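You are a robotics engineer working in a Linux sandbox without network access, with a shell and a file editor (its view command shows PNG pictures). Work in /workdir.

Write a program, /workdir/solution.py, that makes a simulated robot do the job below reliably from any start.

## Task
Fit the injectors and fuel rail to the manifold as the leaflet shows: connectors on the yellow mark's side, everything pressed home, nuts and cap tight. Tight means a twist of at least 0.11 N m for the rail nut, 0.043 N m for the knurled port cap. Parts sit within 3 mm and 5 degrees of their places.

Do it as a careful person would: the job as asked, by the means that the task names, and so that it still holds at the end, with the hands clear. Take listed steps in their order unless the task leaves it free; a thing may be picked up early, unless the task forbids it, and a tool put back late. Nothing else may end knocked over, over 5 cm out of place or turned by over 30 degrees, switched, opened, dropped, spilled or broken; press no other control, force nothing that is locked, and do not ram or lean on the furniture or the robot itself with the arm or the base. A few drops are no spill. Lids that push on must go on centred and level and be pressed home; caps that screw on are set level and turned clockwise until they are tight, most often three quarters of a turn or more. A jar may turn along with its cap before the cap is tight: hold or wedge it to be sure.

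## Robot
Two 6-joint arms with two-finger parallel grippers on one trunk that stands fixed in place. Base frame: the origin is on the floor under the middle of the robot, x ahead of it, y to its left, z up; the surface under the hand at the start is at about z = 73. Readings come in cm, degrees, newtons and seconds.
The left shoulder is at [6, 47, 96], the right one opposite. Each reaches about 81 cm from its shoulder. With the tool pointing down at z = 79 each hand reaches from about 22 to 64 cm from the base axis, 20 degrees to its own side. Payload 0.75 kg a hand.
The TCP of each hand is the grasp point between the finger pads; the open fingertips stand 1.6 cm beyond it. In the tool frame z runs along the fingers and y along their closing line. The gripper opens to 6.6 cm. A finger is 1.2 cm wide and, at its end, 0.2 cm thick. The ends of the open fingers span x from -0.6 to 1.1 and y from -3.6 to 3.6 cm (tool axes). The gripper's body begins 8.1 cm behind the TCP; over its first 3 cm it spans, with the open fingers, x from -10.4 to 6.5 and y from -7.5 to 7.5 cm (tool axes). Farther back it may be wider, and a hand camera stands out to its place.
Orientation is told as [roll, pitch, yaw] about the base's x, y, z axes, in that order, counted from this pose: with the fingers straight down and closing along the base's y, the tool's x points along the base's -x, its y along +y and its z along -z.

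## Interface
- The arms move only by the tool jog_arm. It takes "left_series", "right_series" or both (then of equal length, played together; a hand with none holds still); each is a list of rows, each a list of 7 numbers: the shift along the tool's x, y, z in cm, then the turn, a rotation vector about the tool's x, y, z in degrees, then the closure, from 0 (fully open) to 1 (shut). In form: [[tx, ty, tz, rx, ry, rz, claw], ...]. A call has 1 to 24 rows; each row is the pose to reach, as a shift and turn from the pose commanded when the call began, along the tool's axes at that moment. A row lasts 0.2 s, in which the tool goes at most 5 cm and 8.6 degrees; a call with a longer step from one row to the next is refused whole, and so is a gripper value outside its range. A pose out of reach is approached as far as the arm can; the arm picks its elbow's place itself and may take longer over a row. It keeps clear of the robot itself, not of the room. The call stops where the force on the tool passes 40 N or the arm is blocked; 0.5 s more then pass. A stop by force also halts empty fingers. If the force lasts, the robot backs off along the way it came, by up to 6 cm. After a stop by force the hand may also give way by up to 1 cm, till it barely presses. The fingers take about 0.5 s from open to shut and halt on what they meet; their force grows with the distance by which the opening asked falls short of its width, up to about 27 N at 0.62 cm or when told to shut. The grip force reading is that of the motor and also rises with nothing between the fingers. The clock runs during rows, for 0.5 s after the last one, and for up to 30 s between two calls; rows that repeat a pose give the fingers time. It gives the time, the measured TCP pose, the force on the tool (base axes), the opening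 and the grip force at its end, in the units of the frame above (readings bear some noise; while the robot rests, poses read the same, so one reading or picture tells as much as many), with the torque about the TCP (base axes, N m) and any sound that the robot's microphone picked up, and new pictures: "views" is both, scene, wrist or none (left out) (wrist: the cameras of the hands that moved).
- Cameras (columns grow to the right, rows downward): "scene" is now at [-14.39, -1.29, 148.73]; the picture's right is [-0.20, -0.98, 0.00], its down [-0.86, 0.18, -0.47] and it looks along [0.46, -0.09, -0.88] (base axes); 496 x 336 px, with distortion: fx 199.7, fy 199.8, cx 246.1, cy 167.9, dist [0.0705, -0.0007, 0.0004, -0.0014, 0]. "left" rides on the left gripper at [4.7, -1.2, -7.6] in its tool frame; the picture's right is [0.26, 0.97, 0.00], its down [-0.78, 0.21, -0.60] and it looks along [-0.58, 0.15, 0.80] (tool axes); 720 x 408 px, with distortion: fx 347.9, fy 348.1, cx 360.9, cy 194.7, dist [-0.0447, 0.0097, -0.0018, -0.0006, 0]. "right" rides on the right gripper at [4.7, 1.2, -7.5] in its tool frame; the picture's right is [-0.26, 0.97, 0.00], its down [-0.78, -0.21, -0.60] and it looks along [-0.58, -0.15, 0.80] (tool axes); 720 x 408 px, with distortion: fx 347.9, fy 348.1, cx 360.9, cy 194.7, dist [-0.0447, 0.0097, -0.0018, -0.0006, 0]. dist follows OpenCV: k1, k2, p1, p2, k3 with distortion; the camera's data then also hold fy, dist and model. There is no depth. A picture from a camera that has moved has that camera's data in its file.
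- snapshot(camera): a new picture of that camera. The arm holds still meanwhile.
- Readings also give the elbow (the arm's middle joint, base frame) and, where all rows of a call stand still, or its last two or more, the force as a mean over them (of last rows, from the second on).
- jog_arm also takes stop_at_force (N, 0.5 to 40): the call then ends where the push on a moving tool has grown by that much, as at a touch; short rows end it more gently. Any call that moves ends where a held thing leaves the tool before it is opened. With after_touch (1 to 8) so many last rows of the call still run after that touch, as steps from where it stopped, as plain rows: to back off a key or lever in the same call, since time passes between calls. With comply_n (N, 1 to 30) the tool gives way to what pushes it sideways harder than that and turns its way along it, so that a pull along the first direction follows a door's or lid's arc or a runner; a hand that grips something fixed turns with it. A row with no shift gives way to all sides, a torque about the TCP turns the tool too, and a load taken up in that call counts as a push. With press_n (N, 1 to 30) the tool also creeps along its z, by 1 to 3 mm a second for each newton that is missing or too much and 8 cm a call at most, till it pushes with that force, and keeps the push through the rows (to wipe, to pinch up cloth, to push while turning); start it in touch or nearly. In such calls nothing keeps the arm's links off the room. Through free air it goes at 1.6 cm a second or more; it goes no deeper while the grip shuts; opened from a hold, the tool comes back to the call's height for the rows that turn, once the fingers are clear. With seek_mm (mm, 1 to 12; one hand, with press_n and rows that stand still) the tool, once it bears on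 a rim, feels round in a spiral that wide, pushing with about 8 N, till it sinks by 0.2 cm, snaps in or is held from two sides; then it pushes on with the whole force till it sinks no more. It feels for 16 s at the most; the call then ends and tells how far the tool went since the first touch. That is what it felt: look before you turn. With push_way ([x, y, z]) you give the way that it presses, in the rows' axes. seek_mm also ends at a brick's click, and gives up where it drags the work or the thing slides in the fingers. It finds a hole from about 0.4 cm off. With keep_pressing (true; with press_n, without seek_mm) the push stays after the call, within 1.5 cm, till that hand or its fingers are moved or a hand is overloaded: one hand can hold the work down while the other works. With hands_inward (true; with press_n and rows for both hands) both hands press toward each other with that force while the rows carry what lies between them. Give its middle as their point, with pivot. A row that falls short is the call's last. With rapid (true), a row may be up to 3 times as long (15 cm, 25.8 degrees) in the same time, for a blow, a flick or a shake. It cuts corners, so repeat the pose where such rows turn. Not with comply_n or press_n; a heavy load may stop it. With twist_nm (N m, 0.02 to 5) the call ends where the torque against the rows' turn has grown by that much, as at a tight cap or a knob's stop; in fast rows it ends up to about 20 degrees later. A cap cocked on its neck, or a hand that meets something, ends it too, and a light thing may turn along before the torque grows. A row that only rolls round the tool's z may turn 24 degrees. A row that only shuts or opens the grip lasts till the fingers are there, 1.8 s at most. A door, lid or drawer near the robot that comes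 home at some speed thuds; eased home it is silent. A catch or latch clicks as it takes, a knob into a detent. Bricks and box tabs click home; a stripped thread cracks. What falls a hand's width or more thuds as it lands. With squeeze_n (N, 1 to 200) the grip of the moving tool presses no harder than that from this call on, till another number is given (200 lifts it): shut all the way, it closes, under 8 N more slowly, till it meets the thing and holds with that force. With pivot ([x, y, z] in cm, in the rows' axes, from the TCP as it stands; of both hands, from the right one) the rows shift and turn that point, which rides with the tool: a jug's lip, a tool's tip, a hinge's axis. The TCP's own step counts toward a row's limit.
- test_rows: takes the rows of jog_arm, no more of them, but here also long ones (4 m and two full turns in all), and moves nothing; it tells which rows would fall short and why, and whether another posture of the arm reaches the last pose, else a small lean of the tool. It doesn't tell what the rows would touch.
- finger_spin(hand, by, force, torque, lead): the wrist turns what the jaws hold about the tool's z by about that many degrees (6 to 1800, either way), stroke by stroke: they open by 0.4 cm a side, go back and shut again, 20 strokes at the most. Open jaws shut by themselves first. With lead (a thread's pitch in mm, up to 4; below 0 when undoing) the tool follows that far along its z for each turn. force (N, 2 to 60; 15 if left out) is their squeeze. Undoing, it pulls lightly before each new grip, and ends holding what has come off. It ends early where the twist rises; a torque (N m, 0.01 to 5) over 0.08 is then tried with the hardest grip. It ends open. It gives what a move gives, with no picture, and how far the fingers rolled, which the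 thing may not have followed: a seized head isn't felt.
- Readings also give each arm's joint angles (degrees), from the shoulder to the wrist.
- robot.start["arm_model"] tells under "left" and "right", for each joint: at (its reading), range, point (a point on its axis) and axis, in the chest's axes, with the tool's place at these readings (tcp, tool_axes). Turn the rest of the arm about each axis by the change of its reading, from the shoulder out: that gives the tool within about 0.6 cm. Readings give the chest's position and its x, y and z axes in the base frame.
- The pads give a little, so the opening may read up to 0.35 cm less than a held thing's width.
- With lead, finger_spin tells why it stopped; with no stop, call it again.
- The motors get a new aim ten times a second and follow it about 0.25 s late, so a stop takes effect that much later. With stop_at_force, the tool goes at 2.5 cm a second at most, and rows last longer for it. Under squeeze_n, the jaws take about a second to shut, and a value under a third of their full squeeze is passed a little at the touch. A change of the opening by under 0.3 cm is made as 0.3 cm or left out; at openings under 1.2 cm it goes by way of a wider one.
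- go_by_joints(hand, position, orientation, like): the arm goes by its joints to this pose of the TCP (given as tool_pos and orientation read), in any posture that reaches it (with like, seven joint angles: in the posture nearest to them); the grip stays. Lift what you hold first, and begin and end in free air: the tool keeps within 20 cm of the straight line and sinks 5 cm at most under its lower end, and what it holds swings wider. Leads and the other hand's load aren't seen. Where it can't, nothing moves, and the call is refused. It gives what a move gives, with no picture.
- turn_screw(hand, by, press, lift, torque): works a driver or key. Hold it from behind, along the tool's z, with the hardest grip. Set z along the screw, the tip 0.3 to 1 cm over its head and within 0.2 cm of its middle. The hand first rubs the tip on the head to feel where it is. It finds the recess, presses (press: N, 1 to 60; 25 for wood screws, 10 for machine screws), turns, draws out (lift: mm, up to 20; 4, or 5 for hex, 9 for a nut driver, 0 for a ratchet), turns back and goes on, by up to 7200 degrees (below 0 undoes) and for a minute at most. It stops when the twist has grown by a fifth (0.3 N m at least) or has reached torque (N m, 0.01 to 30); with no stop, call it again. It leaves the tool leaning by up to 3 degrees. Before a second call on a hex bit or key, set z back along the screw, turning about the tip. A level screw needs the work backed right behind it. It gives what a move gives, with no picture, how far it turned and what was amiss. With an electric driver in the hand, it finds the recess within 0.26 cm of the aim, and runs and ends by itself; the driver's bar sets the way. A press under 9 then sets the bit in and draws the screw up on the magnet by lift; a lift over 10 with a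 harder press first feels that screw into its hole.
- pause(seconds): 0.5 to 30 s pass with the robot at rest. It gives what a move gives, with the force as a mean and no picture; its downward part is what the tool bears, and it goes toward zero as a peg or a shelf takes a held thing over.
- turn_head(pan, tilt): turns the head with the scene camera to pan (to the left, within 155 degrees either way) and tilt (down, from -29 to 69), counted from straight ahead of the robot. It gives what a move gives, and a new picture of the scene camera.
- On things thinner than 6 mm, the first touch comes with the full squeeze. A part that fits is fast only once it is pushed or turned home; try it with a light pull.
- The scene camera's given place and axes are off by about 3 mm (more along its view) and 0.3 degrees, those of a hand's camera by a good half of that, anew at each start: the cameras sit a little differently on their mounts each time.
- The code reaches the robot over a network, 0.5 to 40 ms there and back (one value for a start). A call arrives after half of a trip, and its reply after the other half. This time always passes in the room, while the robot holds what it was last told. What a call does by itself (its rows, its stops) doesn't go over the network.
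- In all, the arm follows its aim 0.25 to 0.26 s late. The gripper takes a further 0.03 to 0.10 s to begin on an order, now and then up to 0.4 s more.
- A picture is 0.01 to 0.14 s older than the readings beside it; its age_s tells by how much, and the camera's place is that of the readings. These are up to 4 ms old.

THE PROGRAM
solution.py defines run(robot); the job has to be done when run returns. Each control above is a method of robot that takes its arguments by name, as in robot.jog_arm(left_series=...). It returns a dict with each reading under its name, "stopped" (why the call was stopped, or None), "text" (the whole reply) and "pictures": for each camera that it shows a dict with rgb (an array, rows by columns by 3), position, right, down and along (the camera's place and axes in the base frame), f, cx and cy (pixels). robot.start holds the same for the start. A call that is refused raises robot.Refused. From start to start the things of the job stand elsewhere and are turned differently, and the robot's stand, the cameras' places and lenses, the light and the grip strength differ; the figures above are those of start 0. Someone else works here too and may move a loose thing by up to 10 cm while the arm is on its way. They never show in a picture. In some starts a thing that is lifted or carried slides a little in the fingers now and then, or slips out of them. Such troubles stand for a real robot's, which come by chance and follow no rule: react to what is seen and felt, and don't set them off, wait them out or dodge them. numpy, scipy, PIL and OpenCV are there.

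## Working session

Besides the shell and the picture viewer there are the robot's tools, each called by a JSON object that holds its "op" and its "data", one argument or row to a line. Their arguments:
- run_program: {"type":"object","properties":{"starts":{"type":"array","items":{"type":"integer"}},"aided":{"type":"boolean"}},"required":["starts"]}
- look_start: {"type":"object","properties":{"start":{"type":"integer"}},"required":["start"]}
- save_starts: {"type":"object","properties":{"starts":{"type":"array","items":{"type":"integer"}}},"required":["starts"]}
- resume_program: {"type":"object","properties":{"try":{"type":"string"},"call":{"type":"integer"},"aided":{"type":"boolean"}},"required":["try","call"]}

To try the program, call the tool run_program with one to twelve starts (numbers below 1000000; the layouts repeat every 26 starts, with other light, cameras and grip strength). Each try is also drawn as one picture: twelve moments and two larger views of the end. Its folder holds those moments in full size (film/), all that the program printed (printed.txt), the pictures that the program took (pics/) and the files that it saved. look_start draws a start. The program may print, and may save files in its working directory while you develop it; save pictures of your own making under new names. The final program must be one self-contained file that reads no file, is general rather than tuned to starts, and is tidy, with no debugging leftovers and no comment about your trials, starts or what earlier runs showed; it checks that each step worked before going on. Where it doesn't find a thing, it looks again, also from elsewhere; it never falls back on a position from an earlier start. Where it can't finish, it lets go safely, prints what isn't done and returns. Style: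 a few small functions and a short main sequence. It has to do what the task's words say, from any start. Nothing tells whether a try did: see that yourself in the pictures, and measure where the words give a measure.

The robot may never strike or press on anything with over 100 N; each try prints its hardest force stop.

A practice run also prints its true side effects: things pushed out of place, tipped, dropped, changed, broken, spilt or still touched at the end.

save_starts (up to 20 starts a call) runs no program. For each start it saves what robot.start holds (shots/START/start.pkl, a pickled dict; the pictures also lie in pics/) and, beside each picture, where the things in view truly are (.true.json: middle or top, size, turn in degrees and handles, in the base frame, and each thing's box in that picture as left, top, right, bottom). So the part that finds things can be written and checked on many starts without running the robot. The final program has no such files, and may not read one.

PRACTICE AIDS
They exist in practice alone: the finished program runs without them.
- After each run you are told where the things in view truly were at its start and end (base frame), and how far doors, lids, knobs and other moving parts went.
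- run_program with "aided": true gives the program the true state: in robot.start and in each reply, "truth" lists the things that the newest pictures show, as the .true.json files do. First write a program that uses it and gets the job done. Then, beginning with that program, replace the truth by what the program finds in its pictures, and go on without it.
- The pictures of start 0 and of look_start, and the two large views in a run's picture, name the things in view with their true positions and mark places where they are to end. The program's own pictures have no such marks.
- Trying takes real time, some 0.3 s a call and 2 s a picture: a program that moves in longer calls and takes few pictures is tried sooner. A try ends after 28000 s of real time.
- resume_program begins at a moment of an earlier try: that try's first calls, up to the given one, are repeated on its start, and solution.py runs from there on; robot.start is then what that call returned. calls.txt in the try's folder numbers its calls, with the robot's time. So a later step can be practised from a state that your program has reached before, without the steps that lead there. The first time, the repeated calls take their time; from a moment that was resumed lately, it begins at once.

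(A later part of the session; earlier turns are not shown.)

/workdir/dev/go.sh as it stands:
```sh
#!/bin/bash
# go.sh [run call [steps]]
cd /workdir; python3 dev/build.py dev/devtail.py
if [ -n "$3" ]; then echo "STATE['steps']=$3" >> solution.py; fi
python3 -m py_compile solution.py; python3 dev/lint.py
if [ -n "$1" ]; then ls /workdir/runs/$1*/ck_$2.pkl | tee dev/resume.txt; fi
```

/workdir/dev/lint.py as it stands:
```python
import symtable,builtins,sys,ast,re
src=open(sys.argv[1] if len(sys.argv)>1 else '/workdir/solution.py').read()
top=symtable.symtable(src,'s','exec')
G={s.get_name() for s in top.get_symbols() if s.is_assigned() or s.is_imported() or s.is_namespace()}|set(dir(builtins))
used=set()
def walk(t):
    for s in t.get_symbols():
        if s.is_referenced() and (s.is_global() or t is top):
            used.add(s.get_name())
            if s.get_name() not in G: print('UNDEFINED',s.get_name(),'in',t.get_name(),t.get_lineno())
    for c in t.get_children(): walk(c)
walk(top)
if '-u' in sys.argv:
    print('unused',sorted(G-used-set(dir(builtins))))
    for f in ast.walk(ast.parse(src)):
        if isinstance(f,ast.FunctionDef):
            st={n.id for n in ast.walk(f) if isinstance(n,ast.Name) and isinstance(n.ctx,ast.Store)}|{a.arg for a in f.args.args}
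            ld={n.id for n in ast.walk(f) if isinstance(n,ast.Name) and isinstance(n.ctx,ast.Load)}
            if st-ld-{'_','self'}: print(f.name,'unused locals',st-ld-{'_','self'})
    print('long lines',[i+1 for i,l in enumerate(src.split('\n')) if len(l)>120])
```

```bash
cd /workdir && cat src/d_kinds.py | sed -n 1,301p
```

```text
# ---------------------------------------------------------------- the kinds of things, and where they are

PAD_X, TIP_Z = 0.37, 1.65       # middle of the fingertips' edge, in the tool frame
SLACK = 1.0     # how much wider than a thing the fingers open


def hold(frame, width, below=9, depth=0.45, sides=(0,), risk=0, is_spare=False):
    """The grips that pinch a thing squarely across the z axis of a frame.

    The fingertips reach past the frame's origin by at most depth, and along its axis by at most below.
    Spare grips only serve to move the thing on the table.
    """
    pitch, roll, side = grid(np.arange(0, 151, 7.5), (0, 180), sides)
    sin, cos = np.sin(np.radians(pitch)), np.cos(np.radians(pitch))
    deep = np.clip((below - 0.5 * sin) / np.maximum(cos, 0.1), 0.2, depth)
    grips = np.recarray(len(pitch), [("pose", float, (4, 4)), ("width", float), ("risk", float), ("is_spare", bool)])
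    grips.pose = frame @ rz(side) @ ry(-pitch) @ DOWN @ rz(roll) @ at(-PAD_X, 0, deep - TIP_Z)
    grips.width, grips.risk, grips.is_spare = width, risk, is_spare
    return grips


@dataclass(eq=False)
class Kind:
    name: str
    shape: Shape
    colour: str                 # the colour by which it is spotted
    count: int = 1
    rests: tuple = (EYE,)       # the ways it can lie on the table; it is put down in one of the first two
    holds: tuple = ()
    squeeze: float = 200
    is_round: bool = True

    @cached_property
    def size(self):
        return apart(*self.shape.bounds)

    @property
    def spins(self):
        """The turns about its axis that leave it as it was."""
        return SPINS if self.is_round else EYE[None]

    @cached_property
    def patch(self):
        """Points on the part of the surface that has the telling colour."""
        points, _, colours = self.shape.skin
        return points[colours == list(COLOURS).index(self.colour)]

    @cached_property
    def grips(self):
        return self.keeping_clear(self.holds)

    def keeping_clear(self, holds):
        """Those grips of the holds in which the open hand keeps clear of the thing itself."""
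        grips = np.concatenate(holds).view(np.recarray)
        gaps = np.zeros(len(grips))
        for width in set(grips.width):
            alike, (points, radii) = grips.width == width, hand_balls(width + SLACK)
            gaps[alike] = (self.shape.distance(carry(grips.pose[alike], points)) - radii).min(1)
        return grips[gaps > -0.12]

    def strewn(self, n, rests=None):
        """So many poses at rest on the table, about the origin, turned at random."""
        rests = np.array(self.rests if rests is None else rests) @ at(-self.shape.middle * UP)
        rests = at(0, 0, TABLE - carry(rests, self.shape.corners)[..., 2].min(1)) @ rests
        return rz(RANDOM.uniform(0, 360, n)) @ RANDOM.choice(rests, n)


TWO_WAYS, THREE_WAYS = (EYE, rx(90)), (EYE, rx(90), rx(180))
MANIFOLD = Kind("manifold", manifold_shape(), "yellow")
LEAFLET = Kind("leaflet", leaflet_shape(), "white")
BOARD = Kind("board", board_shape(), "wood")
RAIL = Kind("rail", rail_shape(), "red", 1, ry((0, -90)),
            [hold(at(0, y, z), 2.2, depth=0.8, sides=(90, -90), risk=abs(y) / 4 + 1.5 * (z - 1.4))
             for y in range(-4, 5) for z in (1.4, 2.1, 2.5)]
            + [hold(at(0, y, 2.2) @ ry(roll + skew), 2.2, depth=depth, sides=(90, -90),
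                    risk=abs(y) / 4 + abs(skew) / 8, is_spare=True)
               for y, skew, (roll, depth) in product((-3, 0, 3), (-13, 0, 13), ((0, 1), (90, 0.5), (180, 1)))],
            is_round=False)
BRACKETS = [hold(stud @ at(x, 0, 3.05), 2.4, depth=depth, sides=(180,))
            for stud in STUDS for x, depth in ((0, 0.9), (-0.5, 0.4))]
REGULATOR = Kind("regulator", regulator_shape(), "brass", 1, rx((78, 107, 90, 45, 135, 0)),
                 [hold(at(0, 0, 2.4), 4.15, depth=0.9)])
INJECTOR = Kind("injector", injector_shape(), "green", 4, (*rx((90, -90) * 2) @ rz((0, 0, -40, 40)), ry(-62), EYE),
                [hold(at(0, 0, 6.3), 1.25, sides=range(0, 360, 15)),
                 hold(at(0, 0, 2.45), 1.65, depth=0.35, sides=np.r_[75:106:15, 255:286:15], is_spare=True),
                 hold(at(0, 0, 0.8), 0.85, depth=0.3, sides=np.r_[60:121:15, 240:301:15], is_spare=True),
                 hold(at(-1.88, 0, 4.6) @ ry(110), 1.1, depth=0.35, sides=(90, -90), is_spare=True)],
                is_round=False)
SEAL = Kind("seal", ring_shape("orange", 0.925, 1.1, 0.49), "orange", 4, TWO_WAYS,
            [hold(at(0, 0, 0.85), 1.85, 0.38)], squeeze=4)
SPACER = Kind("spacer", ring_shape("light", 0.9, 2.5, 0.43), "light", 2, TWO_WAYS, [hold(at(0, 0, 1.7), 1.8)])
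NUT = Kind("nut", nut_shape(), "brass", 2, THREE_WAYS,
           [hold(at(0, 0, 0.68), 1.5, 0.42), hold(at(0, 0, 0.3) @ DOWN, 1.7, 0.42, risk=1, is_spare=True)])
CAP = Kind("cap", cap_shape(), "glossy", 1, THREE_WAYS,
           [hold(at(0, 0, 1.0), 1.55, 0.6), hold(at(0, 0, 0.5) @ DOWN, 1.55, 0.6, risk=1, is_spare=True)])
LOOSE = (RAIL, BOARD, REGULATOR, INJECTOR, SEAL, SPACER, NUT, CAP)


@dataclass(eq=False)
class Thing:
    kind: Kind
    pose: np.ndarray
    fitted: bool = False
    setbacks: int = 0

    @property
    def shape(self):
        return self.kind.shape

    @property
    def middle(self):
        return carry(self.pose, self.shape.middle)


def base_plate():
    s = Shape(10)
    s.box("dark", (-30, -70, TABLE), (18, 70, 83.2))
    s.box("dark", (-30, -70, TABLE), (12, 70, 104))
    return Thing(Kind("base", s, "dark"), EYE, True)


def clearance(things, points, radii, cap=3.0, floor=TABLE):
    """The least gap, up to cap, between the table or the things and each set of balls."""
    if len(points) > 500:
        return np.concatenate([clearance(things, half, radii, cap, floor) for half in np.array_split(points, 2)])
    gaps = np.minimum(points[..., 2] - floor, cap + radii)
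    columns = np.moveaxis(points, -1, 0).copy()
    low, high = columns - (cap + radii), columns + (cap + radii)
    for thing in things:
        corners = carry(thing.pose, thing.shape.corners)[..., None, None]
        near = ((high > corners.min(0)) & (low < corners.max(0))).all(0)
        if near.any():
            gaps[near] = np.minimum(gaps[near], thing.shape.distance(carry(inv(thing.pose), points[near])))
    return (gaps - radii).min(-1)


def share_of(colour, views, masks, points):
    """For each set of points, the share of their sightings that has this colour."""
    total = count = 0
    for view, mask in zip(views, masks):
        v, u, seen = view.cells(view.project(points))
        weights = seen * mask[v, u] / apart(points, view.eye) * 40
        total += (weights * cv2.dilate(view.shows(colour), np.ones((5, 5)))[v, u]).mean(-1)
        count += weights.mean(-1)
    return total / (count + 0.5)


def spots(kind, views, things):
    """Places where the pictures agree on a new patch of the kind's colour, the surest first."""
    telling = kind in (INJECTOR, SEAL, RAIL)
    known = [t for t in things if not telling or t.kind in (kind, LEAFLET)]
    masks = [np.all([view.free] + [view.without(t.shape.hulls, t.pose) for t in known], 0) for view in views]
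    heights = TABLE + np.arange(0.5, 16 if kind is RAIL else 9 if telling else 4, 0.35)
    places, area = [], len(kind.patch) * kind.shape.step ** 2 / 4
    for view, mask in zip(views, masks):
        _, _, stats, middles = cv2.connectedComponentsWithStats(view.shows(kind.colour) * mask)
        rays = np.stack([view.on_level(middles, z) for z in heights], 1)
        size = stats[:, cv2.CC_STAT_AREA] * (apart(rays[:, 0], view.eye) / view.focus[0]) ** 2 / area
        places.append(rays[(size > 0.12) & (size < 3) & (np.abs(rays[:, 0, :2] - (52, 0)) < (33, 70)).all(1)])
    places = np.concatenate(places)
    sure = share_of(kind.colour, views, masks, places[:, :, None]) - 0.01 * (heights - TABLE)
    places, sure = places[np.arange(len(places)), sure.argmax(1)], sure.max(1)
    ring = carry(rz(np.arange(0, 360, 30)), (min(kind.size, 6), 0, 0))
    on_table = share_of("table", views, masks, places[:, None] * (1, 1, 0) + TABLE * UP + ring)
    sure *= np.minimum(2 * on_table + 0.4 * telling, 1)
    while len(places) and sure.max() > 0.25:
        near = apart(places, places[sure.argmax()]) < 0.4 * kind.size + 0.6
        yield np.average(places[near], 0, np.maximum(sure[near], 0) ** 4)
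        places, sure = places[~near], sure[~near]


def best_views(views, place, size, things):
    """The few pictures that show most of what is at this place."""
    around = place + RANDOM.uniform((-1, -1, 0), (1, 1, 0.3), (40, 3)) * size / 3
    worth = np.array([(v.sees(around) & ~hidden(around, v.eye, things)).mean() ** 3 / (apart(v.eye, place) + 15)
                      for v in views])
    return [views[k] for k in np.argsort(-worth)[:4] if worth[k] > 0.2 * worth.max()]


def best_of_groups(views, shape, groups, count):
    """The pose whose edges match best in each of the best groups of like poses."""
    scores = np.array([sum(edge_scores(view, shape, poses) for view in views[:2]) for poses in groups])
    return [groups[k, scores[k].argmax()] for k in np.argsort(-scores.max(1))[:count]]


def resting_fits(kind, views, place, things):
    """For each way of resting with the telling patch near this place, the poses whose edges match best."""
    heights, steps = np.arange(0, 6, 0.25), np.linspace(-0.1, 0.1, 9) * kind.size
    column = place * (1, 1, 0) + np.outer(TABLE + heights + 0.1, UP)
    ground = heights[np.argmax(clearance(things, column[:, None], np.zeros(1)) > 0)]
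    shifts = at(place * (1, 1, 0) + grid(steps, steps, {0, ground}).T)
    for rest in kind.rests:
        yaws = np.arange(0, 360, 360 if kind.is_round and abs(rest[2, 2]) > 0.99 else 70 / kind.size)
        T = kind.strewn(1, [rest])
        groups = shifts @ rz(yaws)[:, None] @ at(-carry(T, kind.patch.mean(0)) * (1, 1, 0)) @ T
        yield from best_of_groups(views, kind.shape, groups, 2)


def look_alikes(kind, views, T):
    """Poses that are easily mistaken for this one."""
    if kind is RAIL:
        roll, flip = grid(range(0, 360, 30), (0, 180))
        shifts = at(grid((0, -0.3, 0.3), np.fft.fftfreq(56) * 14, (2.2, 1.9, 2.5)).T)
        return best_of_groups(views, kind.shape, T @ shifts @ (rz(flip) @ ry(roll) @ at(0, 0, -2.2))[:, None], 4)
    return T @ rz((-36, -24, -12, 12, 24, 36)) if kind is INJECTOR else []


def locate(kind, views, place, things):
    """The pose and the score of a thing of this kind whose telling patch is seen near the place."""
    views, n, spread = best_views(views, place, kind.size, things), 1000, 0.06 * kind.size + 0.1
    if not views:
        return EYE, -1.0
    doubts = np.array([(0.4, 0.4, 8, spread, spread, 0.1), (15, 15, 10, spread, spread, spread)])
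    starts = []
    for leaning in (0,) if kind is BOARD else (0, 1):
        poses = kind.strewn(n)
        aside = place - carry(poses, kind.patch.mean(0)) + RANDOM.normal(size=(n, 3)) * spread
        starts.append((search(views, kind.shape, at(aside * (1, 1, leaning)) @ poses, doubts[leaning])[0], leaning))
    if kind.size < 10:
        starts += [(T, 0) for T in resting_fits(kind, views, carry(starts[0][0], kind.patch.mean(0)), things)]

    def refined(T, leaning):
        T, match = fit_edges(views, kind.shape, T, doubts[leaning] / 2, blockers=things, reaches=(6, 4, 3))
        usual = apart(T[2, :3], kind.rests[0][2, :3]) < 0.3 or kind.size > 5
        gaps = clearance(things, carry(T, [kind.shape.middle, *kind.shape.skin[0][:60]])[:, None], np.zeros(1))
        sunk = 0.4 * (kind is SEAL)     # it may lie crosswise in a port
        is_free = gaps[0] + sunk > 0.3 and np.mean(gaps + sunk < -0.4) < 0.15
        score = colour_scores(views, kind.shape, T[None], exact=True)[0]
        return T, score * match * (1 - 0.15 * leaning) * (1 if usual else 0.7) * is_free

    fits = sorted((refined(*start) for start in starts), key=score_of)[-3:]
    others = [refined(T, int(tilt_of(T) > 3)) for T in look_alikes(kind, views, fits[-1][0])]
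    return max(fits + others + [refined(T, 1) for T, _ in fits], key=score_of)


def orient_cap(views, T, things):
    """The cap looks much the same however it lies: close pictures tell its axis by edges, its ends by the dark hole."""
    middle, doubt = CAP.shape.middle, (0.2, 0.2, 4, 0.13, 0.13, 0.05)
    starts = at(carry(T, middle)) @ np.r_[[EYE], rz(range(0, 180, 20)) @ rx(90)] @ at(-middle)
    T, _ = max((fit_edges(views, CAP.shape, start, doubt, blockers=things) for start in [T, *starts]), key=score_of)
    poses = np.array([T, T @ at(2 * middle) @ rx(180)])
    facing = -unit(carry(inv(poses), [view.eye for view in views])) @ UP
    end, k = np.unravel_index(facing.argmax(), facing.shape)
    v, u, _ = views[k].cells(views[k].project(carry(poses[end] @ SPINS, [(0.15, 0, 0), (0.6, 0, 0)])))
    inside, rim = np.median(views[k].rgb[v, u].sum(-1), 0)
    return poses[end if inside < (0.9 - 0.2 * facing.max()) * rim else 1 - end]


def find(kind, views, things, mistakes=()):
    """Add the missing things of this kind as far as the pictures show them, the doubtful ones last."""
    def missing():
        return kind.count - sum(t.kind is kind for t in things)

    def add(T, score, least):
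        new = Thing(kind, T)
        if missing() and score > least and all(apart(t.middle, new.middle) > 1.3 for t in [*things, *mistakes]):
            things.append(new)

    fits = []
    for _ in range(2):
        for place in islice(spots(kind, views, things), missing() + 8) if missing() and views else ():
            if missing():
                fits.append(locate(kind, views, place, things))
                add(*fits[-1], 0.3)
    for fit in sorted(fits, key=score_of, reverse=True):
        add(*fit, 0.11)
    note("find", kind.name, "missing", missing(), np.array([f[1] for f in fits])) if fits else 0


def find_upright(views, shape, xs, ys):
    """Search the table for a big thing that roughly faces the robot; gives its pose and score."""
    x, y, yaw = grid(xs, ys, np.arange(-24, 25, 12))
    poses = at(x, y, TABLE) @ rz(yaw)
    scores = np.concatenate([colour_scores(views, shape, part) for part in np.array_split(poses, 10)])
    return search(views, shape, poses[np.argsort(-scores)[:200]], np.array((0.01, 0.01, 5, 1.2, 1.2, 0.01)))


def find_manifold(views):
    """The manifold's pose, and how well its edges match there."""
    shape, doubt = with_table(manifold_shape(), -3.4, 16.4, 11), (0.01, 0.01, 3, 1, 1, 0.01)
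    poses = [find_upright(views, shape, np.arange(x, x + 9, 2), np.arange(-45, 46, 2.5))[0] for x in (28, 38, 48, 58)]
    for _ in range(4):
        T, match = max((fit_edges(views, MANIFOLD.shape, T, doubt, reaches=(5, 3)) for T in poses), key=score_of)
        poses = [T, *twist(RANDOM.normal(size=(25, 6)) * doubt, carry(T, shape.middle)) @ T]
    return T, match


def find_table(view):
    """The least and the greatest x and y of the table top."""
    _, labels, stats, _ = cv2.connectedComponentsWithStats(view.shows("table"))
    pixels = np.argwhere(labels == 1 + stats[1:, cv2.CC_STAT_AREA].argmax())[:, ::-1]
    return np.percentile(view.on_level(pixels, TABLE)[:, :2], (3, 97), 0)


def find_leaflet(views, manifold):
    """The pose of the leaflet, which stands somewhere behind the manifold."""
    x, y, _ = manifold.pose[:3, 3]
    foot = with_table(leaflet_shape(2.5), 0, 21, 3)
    return find_upright(views, foot, x + np.arange(14, 36, 1.5), y + np.arange(-30, 31, 3))[0]
```

```bash
cd /workdir && cat dev/devtail.py; cat dev/build.py; cat dev/resume.txt
```

```text
import pickle, time, traceback, os, json
np.set_printoptions(precision=2, suppress=True, linewidth=200)
cv2.setNumThreads(1)
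CALLS, CROPS, TRUTH, STATE = [0], [], [], dict(pages=0)
NOTES, OUT = open('notes.txt', 'w'), open('out.pkl', 'wb')
def note(*a):
    a = [round(float(x), 2) if isinstance(x, (float, np.floating)) else x for x in a]
    NOTES.write(' '.join(map(str, [f"[{CALLS[0]}]", *a])) + '\n'); NOTES.flush()
class Spy:
    def __init__(s, robot): s._r = robot; s.start = robot.start; s.Refused = robot.Refused
    def __getattr__(s, name):
        f = getattr(s._r, name)
        def call(**kw):
            try: rep = f(**kw)
            finally: CALLS[0] += 1
            extra = [l for l in rep['text'].split('\n') if not l.startswith(('left_', 'right_', 'chest', 'head', 'clock', 'truth', 'taken')) and 'joints allow' not in l and 'stops so far' not in l]
            pickle.dump(('log', (CALLS[0], name, kw, {k: v for k, v in rep.items() if k not in ('pictures', 'text') and (k != 'truth' or name == 'snapshot')}, extra)), OUT)
            if (extra or rep.get('stopped')) and 'torque grew' not in str(rep.get('stopped')): note('   !', name, ' | '.join(extra).replace('the commanded pose is now the measured one', '')[:300])
            if 'truth' in rep: TRUTH[:] = rep['truth']
            if CALLS[0] > STATE.get('limit', 2600): raise SystemError('call limit')
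            return rep
        return call
def tell(thing):
    c = carry(thing.pose, thing.shape.corners); c = (c.min(0) + c.max(0)) / 2
    ts = [t for t in TRUTH if t['name'].endswith(thing.kind.name)]
    if not ts: return ''
    t = min(ts, key=lambda t: apart(t['centre'], c))
    return f"| true {t['centre'][:2]} z {t['foot_top_z']} tilt {t['tilt']} yaw {t['yaw']:.0f} mine-true {(c - t['centre']).round(1)}"
def peek(arm, thing):
    if not TRUTH: return ''
    arm.snap(); return tell(thing)
def feel(arm, start, home):
    r = arm.reply; D = arm.pose @ inv(start)
    return f"({yaw_of(D):.0f} w{arm.width:.2f} M{np.array(r[arm.side + '_wrist_torque'])[2]:.2f} d{apart(carry(D, home[:3, 3])[:2], home[:2, 3]):.2f}{'*' if r['stopped'] else ''})"
def crop(v, P, cm, items, label, size=200):
    u = v.project(np.array(P, float)[None])[0]; scale = size / 2 / (cm * v.focus[0] / apart(P, v.eye))
    M = np.array([[scale, 0, size / 2 - scale * u[0]], [0, scale, size / 2 - scale * u[1]]])
    im = cv2.warpAffine(v.rgb, M, (size, size), flags=cv2.INTER_CUBIC)
    for shape, T, blockers in items:
        for p in v.outline(shape, T, blockers)[1]:
            cv2.circle(im, tuple((16 * (M @ np.r_[p, 1])).astype(int)), 8, (255, 0, 255), -1, cv2.LINE_AA, 4)
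    cv2.putText(im, f'{CALLS[0]} {label}', (2, 11), 0, 0.4, (255, 255, 0), 1, cv2.LINE_AA)
    return im
def keep_crop(view, thing, label):
    CROPS.append(crop(view, thing.middle, min(0.6 * thing.kind.size + 0.8, 9), [(thing.shape, thing.pose, ())], label))
    if len(CROPS) == 45: flush_crops()
def flush_crops():
    if CROPS:
        ims = CROPS + [0 * CROPS[0]] * (-len(CROPS) % 9)
        cv2.imwrite(f"fits{STATE['pages']}.jpg", np.vstack([np.hstack(ims[i:i + 9]) for i in range(0, len(ims), 9)])[..., ::-1], [1, 90])
        STATE['pages'] += 1; CROPS.clear()
_sense_grip = sense_grip
def sense_grip(arm, view):
    r = _sense_grip(arm, view); keep_crop(view, arm.held, 'hand'); return r
_snap = Arm.snap
def snap(self):
    v = _snap(self)
    d = {k: x for k, x in v.__dict__.items() if k not in ('smooth', 'colours')}
    d.update(call=CALLS[0], tool=self.pose, mount=self.mount, width=self.width, side=self.side, grip=self.grip, held=self.held and self.held.kind.name,
             things=[(t.kind.name, t.pose, t.fitted) for t in self.things], truth=list(TRUTH))
    d['rgb'] = cv2.imencode('.jpg', d['rgb'][..., ::-1], [cv2.IMWRITE_JPEG_QUALITY, 93, cv2.IMWRITE_JPEG_SAMPLING_FACTOR, cv2.IMWRITE_JPEG_SAMPLING_FACTOR_444])[1]; d['free'] = cv2.imencode('.png', d['free'])[1]
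    pickle.dump(('view', d), OUT); OUT.flush()
    return v
Arm.snap = snap
KINDS = {k.name: k for k in LOOSE + (MANIFOLD, LEAFLET, base_plate().kind)}
def checkpoint(b, label, **extra):
    things = b.things + [b.work] * (b.work is not None and b.work not in b.things)
    st = dict(call=CALLS[0], things=[dict(t.__dict__, kind=t.kind.name) for t in things], n=len(b.things), busy=b.busy and b.busy.side, extra=extra, sounds=b.sounds, table=b.table,
              work=b.work and things.index(b.work), random=RANDOM.bit_generator.state, count=STATE['count'],
              arms=[dict({k: v for k, v in a.__dict__.items() if k not in ('robot', 'things', 'held', 'reply', 'sounds', 'camera')}, held=a.held and b.things.index(a.held)) for a in b.arms])
    pickle.dump(st, open(f'ck_{CALLS[0]}.pkl', 'wb')); note('CHECKPOINT', label, 'cpu', round(time.process_time()))
def restore(b, robot):
    st = pickle.load(open(open('/workdir/dev/resume.txt').read().strip(), 'rb')); CALLS[0] = st['call']
    b.robot = robot; b.table = st.get('table', st['things'][1]['pose'][:2, 3] + np.array([(-21, -59), (45, 59)])); things = []; b.sounds = st['sounds']; RANDOM.bit_generator.state = st['random']
    for d in st['things']:
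        t = Thing(KINDS[d['kind']], d['pose']); t.__dict__.update(d, kind=t.kind); things.append(t)
    b.arms, b.things, b.work = [], things[:st['n']], st['work'] and things[st['work']]
    for d in st['arms']:
        a = Arm.__new__(Arm); a.__dict__.update(d); a.robot, a.things, a.sounds = robot, b.things, b.sounds
        a.held = d['held'] and b.things[d['held']]; a.read(robot.start); b.arms.append(a)
        a.camera = View(robot._r.snapshot(camera=a.side)['pictures'][a.side]); CALLS[0] += 1; a.camera.pose = a.mount; a.camera.free = a.camera.without(finger_hulls(WIDE), EYE)
    b.busy = next((a for a in b.arms if a.side == st['busy']), None)
    STATE.update(skip=st['count'], work=b.work, trouble=st['extra'].get('trouble'))
_persist, _recover, _run = persist, recover, run
def recover(b, step, seat):
    checkpoint(b, 'trouble', trouble=True); _recover(b, step, seat)
def persist(b, action, step, seat):
    STATE['count'] = STATE.get('count', 0) + 1
    if STATE['count'] < STATE.get('skip', 0): return True
    if STATE['count'] >= STATE.get('skip', 0) + STATE.get('steps', 99): raise SystemError('enough')
    def act(b, step, seat):
        if STATE.pop('trouble', None): b.work = STATE['work']; raise Trouble('resumed')
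        action(b, step, seat)
    if not STATE.get('trouble') and (action is fit or STATE['count'] == 1): checkpoint(b, 'before ' + step.kind.name)
    return _persist(b, act, step, seat)
def run(robot):
    robot = Spy(robot)
    try:
        if robot.start['clock'] > 0:
            Bench.__init__, Bench.survey = restore, lambda b: None
        _run(robot)
    except Exception:
        note(traceback.format_exc()[-1500:]); print(traceback.format_exc()[-300:])
    flush_crops(); OUT.flush()
    note('cpu', time.process_time())
import glob,sys
src=''.join(open(f).read() for f in sorted(glob.glob('/workdir/src/[a-y]_*.py')))
for f in sys.argv[1:]: src+=open(f).read()
open('/workdir/solution.py','w').write(src)
/workdir/runs/049_start116/ck_407.pkl
```

```bash
cd /workdir && dev/go.sh
```

```text
(no output)
```

{"op": "run_program", "data": {
  "starts": [207,201,212,213,214,215,216,217,218,219,220,223],
  "aided": true
}}

```text
start 207: the program ran to its end; ended at 2716 s after 1673 calls; force stops 0; side effects: none; picture: runs/056_start207/film.png
truly, at the start (base frame, cm): orange injector seal middle [36.3, 12.3, 73.5], turned -123.0 degrees; orange injector seal middle [51.3, 15.5, 73.5], turned -29.0 degrees; orange injector seal middle [51.3, 35.4, 73.5], turned 90.0 degrees; orange injector seal middle [44.7, -8.0, 73.5], turned -129.0 degrees; rail spacer middle [70.6, -29.4, 74.2], turned -72.0 degrees; rail spacer middle [35.8, -20.4, 74.2], turned -43.0 degrees; red fuel rail middle [44.0, -33.1, 75.3], turned -87.0 degrees; tested injector middle [45.5, 16.7, 73.9], turned -29.0 degrees; tested injector middle [65.0, 26.5, 73.9], turned -133.0 degrees; tested injector middle [67.3, 37.3, 73.9], turned 88.0 degrees; tested injector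 middle [42.9, 35.7, 73.9], turned -45.0 degrees; rail nut middle [66.4, -30.2, 73.5], turned 70.0 degrees; rail nut middle [36.5, -27.6, 73.5], turned 18.0 degrees; pressure regulator middle [43.2, 15.5, 75.1], turned 37.0 degrees; knurled port cap middle [50.8, -36.7, 73.8], turned 19.0 degrees
truly, at the end (base frame, cm): orange injector seal middle [51.5, -14.0, 77.4], turned -176.0 degrees; orange injector seal middle [51.5, 2.0, 77.4], turned -155.0 degrees; rail spacer middle [55.7, -2.0, 83.3], turned -98.0 degrees; red fuel rail middle [53.6, -9.2, 84.2], turned -90.0 degrees; tested injector middle [50.5, 2.0, 79.6], turned -90.0 degrees; tested injector middle [50.5, -6.0, 79.6], turned -90.0 degrees; tested injector middle [50.5, -22.0, 79.6], turned -90.0 degrees; tested injector middle [50.5, -14.0, 79.6], turned -91.0 degrees; rail nut middle [55.7, -2.0, 85.5], turned 151.0 degrees; pressure regulator middle [51.5, -24.4, 87.7], turned -7.0 degrees; knurled port cap middle [51.5, 4.2, 86.3], turned -67.0 degrees
Trouble: row 1 steps farther than a row can; nothing moved
Trouble: the right arm fell short of its goal
All parts are fitted.

start 201: the program ran to its end; ended at 2776 s after 1745 calls; force stops 0; side effects: none; picture: runs/056_start201/film.png
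truly, at the start (base frame, cm): orange injector seal middle [64.5, 29.3, 73.5], turned -123.0 degrees; orange injector seal middle [30.1, 12.7, 73.5], turned 171.0 degrees; orange injector seal middle [41.1, -0.6, 73.5], turned 76.0 degrees; orange injector seal middle [36.5, 34.2, 73.5], turned 65.0 degrees; rail spacer middle [30.1, -34.7, 74.2], turned 170.0 degrees; rail spacer middle [47.0, -36.4, 74.2], turned -56.0 degrees; red fuel rail middle [33.0, -14.9, 75.3], turned -97.0 degrees; tested injector middle [68.9, 20.2, 73.9], turned -163.0 degrees; tested injector middle [39.8, 19.8, 73.9], turned -3.0 degrees; tested injector middle [60.6, 14.2, 73.9], turned -44.0 degrees; tested injector middle [44.5, 28.3, 73.9], turned 88.0 degrees; rail nut middle [57.1, -32.8, 73.5], turned -37.0 degrees; rail nut middle [61.3, -15.7, 73.5], turned 19.0 degrees; pressure regulator middle [51.5, 39.1, 75.1], turned -28.0 degrees; knurled port cap middle [41.4, -25.9, 73.8], turned 22.0 degrees; drilled board middle [53.0, 22.5, 74.2], turned -90.0 degrees
truly, at the end (base frame, cm): orange injector seal middle [46.5, 2.0, 77.4], turned 77.0 degrees; red fuel rail middle [48.6, -9.1, 84.2], turned -90.0 degrees; tested injector middle [45.5, -14.0, 79.6], turned -89.0 degrees; tested injector middle [45.5, 2.0, 79.6], turned -91.0 degrees; tested injector middle [45.5, -22.0, 79.6], turned -91.0 degrees; rail nut middle [50.7, -2.0, 85.5], turned 51.0 degrees; pressure regulator middle [46.5, -24.3, 87.7], turned 174.0 degrees; knurled port cap middle [46.5, 4.3, 86.3], turned -159.0 degrees
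All parts are fitted.

start 212: the program ran to its end; ended at 2581 s after 1645 calls; force stops 2, the hardest at 40 N; side effects: none; picture: runs/056_start212/film.png
truly, at the start (base frame, cm): orange injector seal middle [70.4, 20.3, 73.5], turned -49.0 degrees; orange injector seal middle [28.3, 37.3, 73.5], turned -31.0 degrees; orange injector seal middle [56.1, 33.5, 73.5], turned -63.0 degrees; orange injector seal middle [36.9, 37.3, 73.5], turned 31.0 degrees; rail spacer middle [23.8, -17.1, 74.2], turned -42.0 degrees; rail spacer middle [28.4, -35.4, 74.2], turned 46.0 degrees; red fuel rail middle [30.4, 5.1, 75.3], turned 75.0 degrees; tested injector middle [40.3, 43.8, 73.9], turned -76.0 degrees; tested injector middle [55.0, 42.9, 73.9], turned 160.0 degrees; tested injector middle [36.4, 27.4, 73.9], turned -145.0 degrees; tested injector middle [47.6, 9.9, 74.7], turned 88.0 degrees; rail nut middle [41.2, -41.3, 73.5], turned -67.0 degrees; rail nut middle [28.4, -27.8, 73.5], turned -111.0 degrees; pressure regulator middle [43.4, 16.9, 75.1], turned 113.0 degrees; knurled port cap middle [34.6, -36.7, 73.8], turned -164.0 degrees; drilled board middle [48.8, 26.5, 74.2], turned -89.0 degrees
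truly, at the end (base frame, cm): orange injector seal middle [41.5, -1.0, 77.3], turned -40.0 degrees; orange injector seal middle [41.5, 7.0, 77.4], turned -123.0 degrees; rail spacer middle [45.7, 2.9, 83.3], turned 116.0 degrees; red fuel rail middle [43.6, -4.1, 84.2], turned -90.0 degrees; tested injector middle [40.5, -9.0, 79.6], turned -90.0 degrees; tested injector middle [40.5, -17.0, 79.6], turned -90.0 degrees; tested injector middle [40.5, 7.0, 79.6], turned -91.0 degrees; tested injector middle [40.5, -1.0, 79.6], turned -91.0 degrees; rail nut middle [45.7, 3.0, 85.5], turned 155.0 degrees; pressure regulator middle [41.5, -19.3, 87.7], turned -180.0 degrees; knurled port cap middle [41.5, 9.3, 86.3], turned -159.0 degrees
All parts are fitted.

start 213: the program ran to its end; ended at 3217 s after 1996 calls; force stops 0; side effects: none; picture: runs/056_start213/film.png
truly, at the start (base frame, cm): orange injector seal middle [42.4, 23.6, 73.5], turned 44.0 degrees; orange injector seal middle [71.9, 30.9, 73.5], turned 177.0 degrees; orange injector seal middle [54.3, 40.6, 73.5], turned 4.0 degrees; orange injector seal middle [51.3, 34.4, 73.5], turned 105.0 degrees; rail spacer middle [53.7, -25.3, 74.2], turned 88.0 degrees; rail spacer middle [72.1, -22.0, 74.2], turned 13.0 degrees; red fuel rail middle [43.2, -17.9, 75.3], turned -97.0 degrees; tested injector middle [46.3, 16.7, 73.9], turned -165.0 degrees; tested injector middle [45.8, 30.7, 73.9], turned 163.0 degrees; tested injector middle [56.6, 28.7, 73.9], turned -129.0 degrees; tested injector middle [44.3, 40.1, 73.9], turned -48.0 degrees; rail nut middle [62.7, -23.1, 73.5], turned -167.0 degrees; pressure regulator middle [67.9, 18.3, 75.1], turned 0.0 degrees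; knurled port cap middle [67.8, -24.2, 73.8], turned -154.0 degrees
truly, at the end (base frame, cm): orange injector seal middle [56.5, 12.0, 77.4], turned -4.0 degrees; red fuel rail middle [58.6, 0.9, 84.2], turned -90.0 degrees; tested injector middle [55.5, 12.0, 79.6], turned -91.0 degrees; tested injector middle [55.5, -4.0, 79.6], turned -90.0 degrees; tested injector middle [55.5, -12.0, 79.6], turned -90.0 degrees; pressure regulator middle [56.4, -14.3, 87.7], turned -178.0 degrees; knurled port cap middle [56.4, 14.3, 86.3], turned 153.0 degrees
Trouble: the left hand is held up
Trouble: the fingers missed the nut
Trouble: the fingers missed the nut
Trouble: the fingers missed the nut
All parts are fitted.

start 214: the program ran to its end; ended at 2889 s after 1773 calls; force stops 0; side effects: none; picture: runs/056_start214/film.png
truly, at the start (base frame, cm): orange injector seal middle [39.3, 13.5, 73.5], turned -103.0 degrees; orange injector seal middle [61.5, 37.4, 73.5], turned -31.0 degrees; orange injector seal middle [32.3, 21.4, 73.5], turned 105.0 degrees; orange injector seal middle [36.2, 20.2, 73.5], turned 68.0 degrees; rail spacer middle [49.1, -33.7, 74.2], turned 15.0 degrees; rail spacer middle [48.3, -37.9, 74.2], turned -171.0 degrees; red fuel rail middle [34.9, -9.0, 75.3], turned -72.0 degrees; tested injector middle [44.1, 40.9, 73.9], turned 94.0 degrees; tested injector middle [69.1, 18.1, 73.9], turned 107.0 degrees; tested injector middle [35.1, 29.9, 73.9], turned 43.0 degrees; tested injector middle [30.9, 15.0, 73.9], turned 150.0 degrees; rail nut middle [38.8, -35.5, 73.5], turned 61.0 degrees; rail nut middle [31.7, -42.5, 73.5], turned -134.0 degrees; pressure regulator middle [38.2, 23.6, 75.1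], turned -131.0 degrees; drilled board middle [48.0, 22.5, 74.2], turned -90.0 degrees; leaflet middle [73.6, -19.7, 86.3], turned -102.0 degrees
truly, at the end (base frame, cm): orange injector seal middle [41.5, 2.0, 77.3], turned 4.0 degrees; orange injector seal middle [41.5, -22.0, 77.4], turned -6.0 degrees; orange injector seal middle [41.5, -14.0, 77.4], turned 0.0 degrees; orange injector seal middle [41.5, -6.0, 77.4], turned -42.0 degrees; red fuel rail middle [43.6, -9.1, 84.2], turned -90.0 degrees; tested injector middle [40.5, -22.0, 79.6], turned -90.0 degrees; tested injector middle [40.5, -14.0, 79.6], turned -92.0 degrees; tested injector middle [40.5, -6.0, 79.6], turned -90.0 degrees; tested injector middle [40.5, 2.0, 79.6], turned -91.0 degrees; rail nut middle [45.7, -2.0, 85.5], turned 7.0 degrees; pressure regulator middle [41.4, -24.3, 87.7], turned -164.0 degrees; knurled port cap middle [41.5, 4.3, 86.3], turned 36.0 degrees
Trouble: the cap does not get tight
All parts are fitted.

start 215: the program ran to its end; ended at 2502 s after 1522 calls; force stops 0; side effects: none; picture: runs/056_start215/film.png
truly, at the start (base frame, cm): orange injector seal middle [32.2, -0.8, 73.5], turned 95.0 degrees; orange injector seal middle [56.5, 9.9, 73.5], turned 120.0 degrees; orange injector seal middle [37.9, 21.0, 73.5], turned 0.0 degrees; orange injector seal middle [32.6, 37.6, 73.5], turned 151.0 degrees; rail spacer middle [49.9, -30.9, 74.2], turned -145.0 degrees; red fuel rail middle [30.5, -23.6, 75.3], turned -96.0 degrees; tested injector middle [43.5, 36.0, 73.9], turned -62.0 degrees; tested injector middle [62.9, 27.7, 73.9], turned -55.0 degrees; tested injector middle [30.1, 10.9, 73.9], turned 115.0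 degrees; tested injector middle [29.3, 25.3, 73.9], turned -39.0 degrees; rail nut middle [41.5, -50.2, 73.5], turned -33.0 degrees; pressure regulator middle [37.1, 33.3, 75.1], turned -99.0 degrees; knurled port cap middle [40.2, -28.9, 73.8], turned 23.0 degrees; drilled board middle [48.0, 22.5, 74.2], turned -90.0 degrees; leaflet middle [73.8, -14.9, 86.3], turned -83.0 degrees
truly, at the end (base frame, cm): orange injector seal middle [41.5, 2.0, 77.3], turned 153.0 degrees; orange injector seal middle [41.5, -6.0, 77.4], turned 141.0 degrees; orange injector seal middle [41.5, -22.0, 77.4], turned 137.0 degrees; rail spacer middle [45.7, -2.0, 83.3], turned 89.0 degrees; rail spacer middle [45.7, -18.0, 83.3], turned 93.0 degrees; red fuel rail middle [43.6, -9.1, 84.2], turned -90.0 degrees; tested injector middle [40.5, -22.0, 79.6], turned -91.0 degrees; tested injector middle [40.5, -14.0, 79.6], turned -90.0 degrees; tested injector middle [40.5, 2.0, 79.6], turned -90.0 degrees; tested injector middle [40.5, -6.0, 79.6], turned -90.0 degrees; rail nut middle [45.7, -18.0, 85.5], turned -18.0 degrees; rail nut middle [45.7, -2.0, 85.5], turned -162.0 degrees; pressure regulator middle [41.4, -24.3, 87.7], turned 156.0 degrees; knurled port cap middle [41.6, 4.3, 86.3], turned 95.0 degrees
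All parts are fitted.

start 216: the program ran to its end; ended at 2369 s after 1534 calls; force stops 0; side effects: none; picture: runs/056_start216/film.png
truly, at the start (base frame, cm): orange injector seal middle [34.2, 14.3, 73.5], turned 27.0 degrees; orange injector seal middle [45.6, 23.0, 73.5], turned 158.0 degrees; orange injector seal middle [25.2, 11.5, 73.5], turned -102.0 degrees; orange injector seal middle [58.7, 10.6, 73.5], turned 68.0 degrees; rail spacer middle [32.8, -37.1, 74.2], turned 31.0 degrees; rail spacer middle [31.1, -49.4, 74.2], turned -16.0 degrees; red fuel rail middle [27.1, -8.7, 75.3], turned 78.0 degrees; tested injector middle [63.6, -6.8, 73.9], turned -26.0 degrees; tested injector middle [39.0, -1.2, 73.9], turned 91.0 degrees; tested injector middle [58.3, -17.3, 73.9], turned -18.0 degrees; tested injector middle [55.7, -2.2, 73.9], turned 146.0 degrees; rail nut middle [27.6, -35.3, 73.5], turned 8.0 degrees; rail nut middle [26.9, -31.0, 73.5], turned 50.0 degrees; pressure regulator middle [53.2, 15.4, 75.1], turned 71.0 degrees; knurled port cap middle [38.0, -56.2, 73.8], turned 83.0 degrees; drilled board middle [48.0, 7.5, 74.2], turned -90.0 degrees
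truly, at the end (base frame, cm): orange injector seal middle [41.5, -29.0, 77.3], turned 0.0 degrees; orange injector seal middle [41.5, -21.0, 77.4], turned -179.0 degrees; red fuel rail middle [43.6, -24.1, 84.2], turned -90.0 degrees; tested injector middle [40.5, -37.0, 79.6], turned -90.0 degrees; tested injector middle [40.5, -13.0, 79.6], turned -90.0 degrees; tested injector middle [40.5, -21.0, 79.6], turned -91.0 degrees; tested injector middle [40.5, -29.0, 79.6], turned -91.0 degrees; pressure regulator middle [41.4, -39.3, 87.7], turned 25.0 degrees
All parts are fitted.

start 217: the program ran to its end; ended at 2866 s after 1869 calls; force stops 0; side effects: none; picture: runs/056_start217/film.png
truly, at the start (base frame, cm): orange injector seal middle [51.6, 14.1, 73.5], turned 138.0 degrees; orange injector seal middle [52.0, 19.0, 73.5], turned -12.0 degrees; orange injector seal middle [42.4, 11.5, 73.5], turned 117.0 degrees; orange injector seal middle [56.7, 14.3, 73.5], turned 55.0 degrees; rail spacer middle [48.4, -14.8, 74.2], turned -157.0 degrees; red fuel rail middle [42.4, -10.8, 75.3], turned -90.0 degrees; tested injector middle [53.6, 8.1, 73.9], turned 71.0 degrees; tested injector middle [74.3, 27.3, 73.9], turned 146.0 degrees; tested injector middle [50.5, 25.2, 73.9], turned 83.0 degrees; tested injector middle [69.8, 36.1, 73.9], turned 162.0 degrees; rail nut middle [41.5, -38.3, 73.5], turned 122.0 degrees; rail nut middle [62.1, -37.4, 73.5], turned -53.0 degrees; pressure regulator middle [50.0, 37.6, 75.1], turned 168.0 degrees; knurled port cap middle [57.2, -27.9, 73.8], turned -130.0 degrees; drilled board middle [63.0, 22.5, 74.2], turned -90.0 degrees
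truly, at the end (base frame, cm): orange injector seal middle [56.5, 2.0, 77.4], turned 87.0 degrees; rail spacer middle [60.7, -2.0, 83.3], turned -110.0 degrees; red fuel rail middle [58.6, -9.1, 84.2], turned -90.0 degrees; tested injector middle [55.5, 2.0, 79.6], turned -90.0 degrees; tested injector middle [55.5, -6.0, 79.6], turned -90.0 degrees; tested injector middle [55.5, -22.0, 79.6], turned -89.0 degrees; rail nut middle [60.7, -2.0, 85.5], turned -6.0 degrees; pressure regulator middle [56.4, -24.3, 87.7], turned 157.0 degrees; knurled port cap middle [56.5, 4.3, 86.3], turned -105.0 degrees
All parts are fitted.

start 218: the program ran to its end; ended at 2564 s after 1603 calls; force stops 1, the hardest at 40 N; side effects: none; picture: runs/056_start218/film.png
truly, at the start (base frame, cm): orange injector seal middle [46.1, 27.3, 73.5], turned -69.0 degrees; orange injector seal middle [35.3, 22.6, 73.5], turned -51.0 degrees; orange injector seal middle [31.0, 20.4, 73.5], turned 54.0 degrees; orange injector seal middle [45.6, 20.7, 73.5], turned 100.0 degrees; rail spacer middle [62.0, -21.4, 74.2], turned 111.0 degrees; red fuel rail middle [39.1, -2.4, 75.3], turned -97.0 degrees; tested injector middle [66.0, 30.6, 73.9], turned -34.0 degrees; tested injector middle [35.7, 39.2, 73.9], turned 61.0 degrees; tested injector middle [57.6, 43.7, 73.9], turned 6.0 degrees; tested injector middle [61.3, 12.4, 73.9], turned -20.0 degrees; rail nut middle [34.3, -22.5, 73.5], turned 2.0 degrees; pressure regulator middle [45.2, 40.0, 75.1], turned 36.0 degrees; knurled port cap middle [30.9, -16.8, 73.8], turned -121.0 degrees; drilled board middle [53.0, 27.5, 74.2], turned -90.0 degrees
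truly, at the end (base frame, cm): orange injector seal middle [46.5, 7.0, 77.4], turned -174.0 degrees; orange injector seal middle [46.5, -1.0, 77.3], turned 17.0 degrees; red fuel rail middle [48.6, -4.1, 84.2], turned -90.0 degrees; tested injector middle [45.5, 7.0, 79.6], turned -90.0 degrees; tested injector middle [45.5, -17.0, 79.6], turned -91.0 degrees; tested injector middle [45.5, -1.0, 79.6], turned -90.0 degrees; rail nut middle [50.7, 3.0, 85.5], turned -10.0 degrees; pressure regulator middle [46.5, -19.3, 87.7], turned -166.0 degrees; knurled port cap middle [46.5, 9.3, 86.3], turned 4.0 degrees
Trouble: the right arm cannot reach that far
All parts are fitted.

start 219: the program ran to its end; ended at 2507 s after 1590 calls; force stops 0; side effects: none; picture: runs/056_start219/film.png
truly, at the start (base frame, cm): orange injector seal middle [36.3, 33.1, 73.5], turned 17.0 degrees; orange injector seal middle [23.1, -3.0, 73.5], turned -111.0 degrees; orange injector seal middle [57.1, 7.6, 73.5], turned -49.0 degrees; orange injector seal middle [57.2, -11.9, 73.5], turned 14.0 degrees; rail spacer middle [46.9, -40.5, 74.2], turned 128.0 degrees; rail spacer middle [63.1, -46.2, 74.2], turned 18.0 degrees; red fuel rail middle [29.7, -14.1, 75.3], turned -90.0 degrees; tested injector middle [37.1, 15.4, 73.9], turned -115.0 degrees; tested injector middle [54.8, 17.3, 73.9], turned 74.0 degrees; tested injector middle [27.7, 10.8, 73.9], turned 127.0 degrees; tested injector middle [55.1, 1.4, 74.1], turned 93.0 degrees; rail nut middle [23.5, -21.5, 73.5], turned 77.0 degrees; rail nut middle [31.8, -36.1, 73.5], turned 79.0 degrees; pressure regulator middle [30.8, 8.1, 75.0], turned -18.0 degrees; knurled port cap middle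 [57.7, -35.8, 73.8], turned 52.0 degrees; drilled board middle [48.0, 17.5, 74.2], turned -90.0 degrees
truly, at the end (base frame, cm): orange injector seal middle [41.5, -27.0, 77.4], turned 83.0 degrees; orange injector seal middle [41.5, -3.0, 77.4], turned 34.0 degrees; red fuel rail middle [43.6, -14.1, 84.2], turned -90.0 degrees; tested injector middle [40.5, -19.0, 79.6], turned -91.0 degrees; tested injector middle [40.5, -27.0, 79.6], turned -91.0 degrees; tested injector middle [40.5, -11.0, 79.6], turned -89.0 degrees; tested injector middle [40.5, -3.0, 79.6], turned -89.0 degrees; rail nut middle [45.7, -23.0, 85.5], turned 110.0 degrees; pressure regulator middle [41.5, -29.3, 87.7], turned -145.0 degrees; knurled port cap middle [41.5, -0.7, 86.3], turned 115.0 degrees
All parts are fitted.

start 220: the program ran to its end; ended at 2522 s after 1591 calls; force stops 0; side effects: none; picture: runs/056_start220/film.png
truly, at the start (base frame, cm): orange injector seal middle [26.8, -2.9, 73.5], turned 178.0 degrees; orange injector seal middle [31.5, 16.6, 73.5], turned -177.0 degrees; orange injector seal middle [66.0, 21.4, 73.5], turned -75.0 degrees; orange injector seal middle [35.9, 17.0, 73.5], turned -18.0 degrees; rail spacer middle [32.7, -58.4, 74.2], turned 179.0 degrees; rail spacer middle [38.7, -46.5, 74.2], turned -66.0 degrees; red fuel rail middle [29.6, -33.7, 75.3], turned -101.0 degrees; tested injector middle [26.2, 4.2, 73.9], turned 3.0 degrees; tested injector middle [42.5, 6.1, 73.9], turned -171.0 degrees; tested injector middle [32.1, -7.8, 73.9], turned -31.0 degrees; tested injector middle [53.7, -5.2, 73.9], turned -129.0 degrees; rail nut middle [43.2, -42.9, 73.5], turned -159.0 degrees; rail nut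 middle [57.9, -25.5, 73.5], turned 84.0 degrees; pressure regulator middle [50.2, 22.9, 75.1], turned -180.0 degrees; knurled port cap middle [49.8, -56.3, 73.8], turned -130.0 degrees; drilled board middle [48.0, 7.5, 74.2], turned -90.0 degrees
truly, at the end (base frame, cm): orange injector seal middle [41.5, -13.0, 77.3], turned 27.0 degrees; orange injector seal middle [41.5, -29.0, 77.4], turned 64.0 degrees; orange injector seal middle [41.5, -21.0, 77.4], turned -108.0 degrees; rail spacer middle [45.6, -33.0, 83.3], turned -45.0 degrees; red fuel rail middle [43.6, -24.1, 84.2], turned -90.0 degrees; tested injector middle [40.5, -37.0, 79.6], turned -90.0 degrees; tested injector middle [40.5, -29.0, 79.6], turned -90.0 degrees; tested injector middle [40.5, -13.0, 79.6], turned -90.0 degrees; tested injector middle [40.5, -21.0, 79.6], turned -90.0 degrees; rail nut middle [45.7, -33.0, 85.5], turned 55.0 degrees; pressure regulator middle [41.4, -39.3, 87.7], turned -172.0 degrees; knurled port cap middle [41.5, -10.7, 86.3], turned -8.0 degrees
Trouble: the seal slipped from the fingers
All parts are fitted.

start 223: the program ran to its end; ended at 316 s after 156 calls; force stops 3, the hardest at 40 N; side effects: w seal is still touched; picture: runs/056_start223/film.png
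truly, at the start (base frame, cm): orange injector seal middle [55.2, 22.9, 73.5], turned 60.0 degrees; orange injector seal middle [44.2, 16.8, 73.5], turned -160.0 degrees; orange injector seal middle [54.7, 38.7, 73.5], turned 71.0 degrees; rail spacer middle [67.9, -42.3, 74.2], turned 13.0 degrees; rail spacer middle [46.8, -35.6, 74.2], turned -43.0 degrees; red fuel rail middle [43.7, -3.1, 75.3], turned -92.0 degrees; tested injector middle [45.0, 42.7, 73.9], turned 100.0 degrees; tested injector middle [53.2, 31.8, 73.9], turned -85.0 degrees; tested injector middle [65.5, 50.3, 73.9], turned 130.0 degrees; tested injector middle [48.3, 23.4, 73.9], turned -115.0 degrees; rail nut middle [37.0, -22.1, 73.5], turned -41.0 degrees; pressure regulator middle [70.0, 27.3, 75.1], turned -147.0 degrees; knurled port cap middle [52.2, -11.8, 73.8], turned 146.0 degrees
truly, at the end (base frame, cm): orange injector seal middle [56.5, -4.0, 77.5], turned -131.0 degrees; rail spacer middle [67.9, -42.3, 74.2], turned 13.0 degrees; rail spacer middle [46.8, -35.6, 74.2], turned -43.0 degrees; red fuel rail middle [43.7, -3.1, 75.3], turned -92.0 degrees; tested injector middle [45.0, 42.7, 73.9], turned 100.0 degrees; tested injector middle [53.2, 31.8, 73.9], turned -85.0 degrees; tested injector middle [65.5, 50.3, 73.9], turned 130.0 degrees; tested injector middle [48.3, 23.4, 73.9], turned -115.0 degrees; rail nut middle [37.0, -22.1, 73.5], turned -41.0 degrees; pressure regulator middle [70.0, 27.3, 75.1], turned -147.0 degrees; knurled port cap middle [52.2, -11.8, 73.8], turned 146.0 degrees; leaflet middle [88.3, -2.1, 86.3], turned -73.0 degrees; drilled board middle [63.0, 32.5, 74.2], turned -90.0 degrees
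Trouble: the left arm was stopped: stopped in row 4 (left hand): the force on the tool passed its limit at 40 N (the readings are from after the stop); the commanded pose is now the measured one
eck_seat(bench, step, bench.work, seat)
    ~~~~~~~~~~^^^^^^^^^^^^^^^^^^^^^^^^^^^^^^^
  File "solution.py", line 1827, in check_seat
    thing.fitted = shares.max() > 0.3 and match > (0.42 if kind is RAIL else 0.53)
                   ^^^^^^^^^^
AttributeError: 'float' object has no attribute 'max'
```

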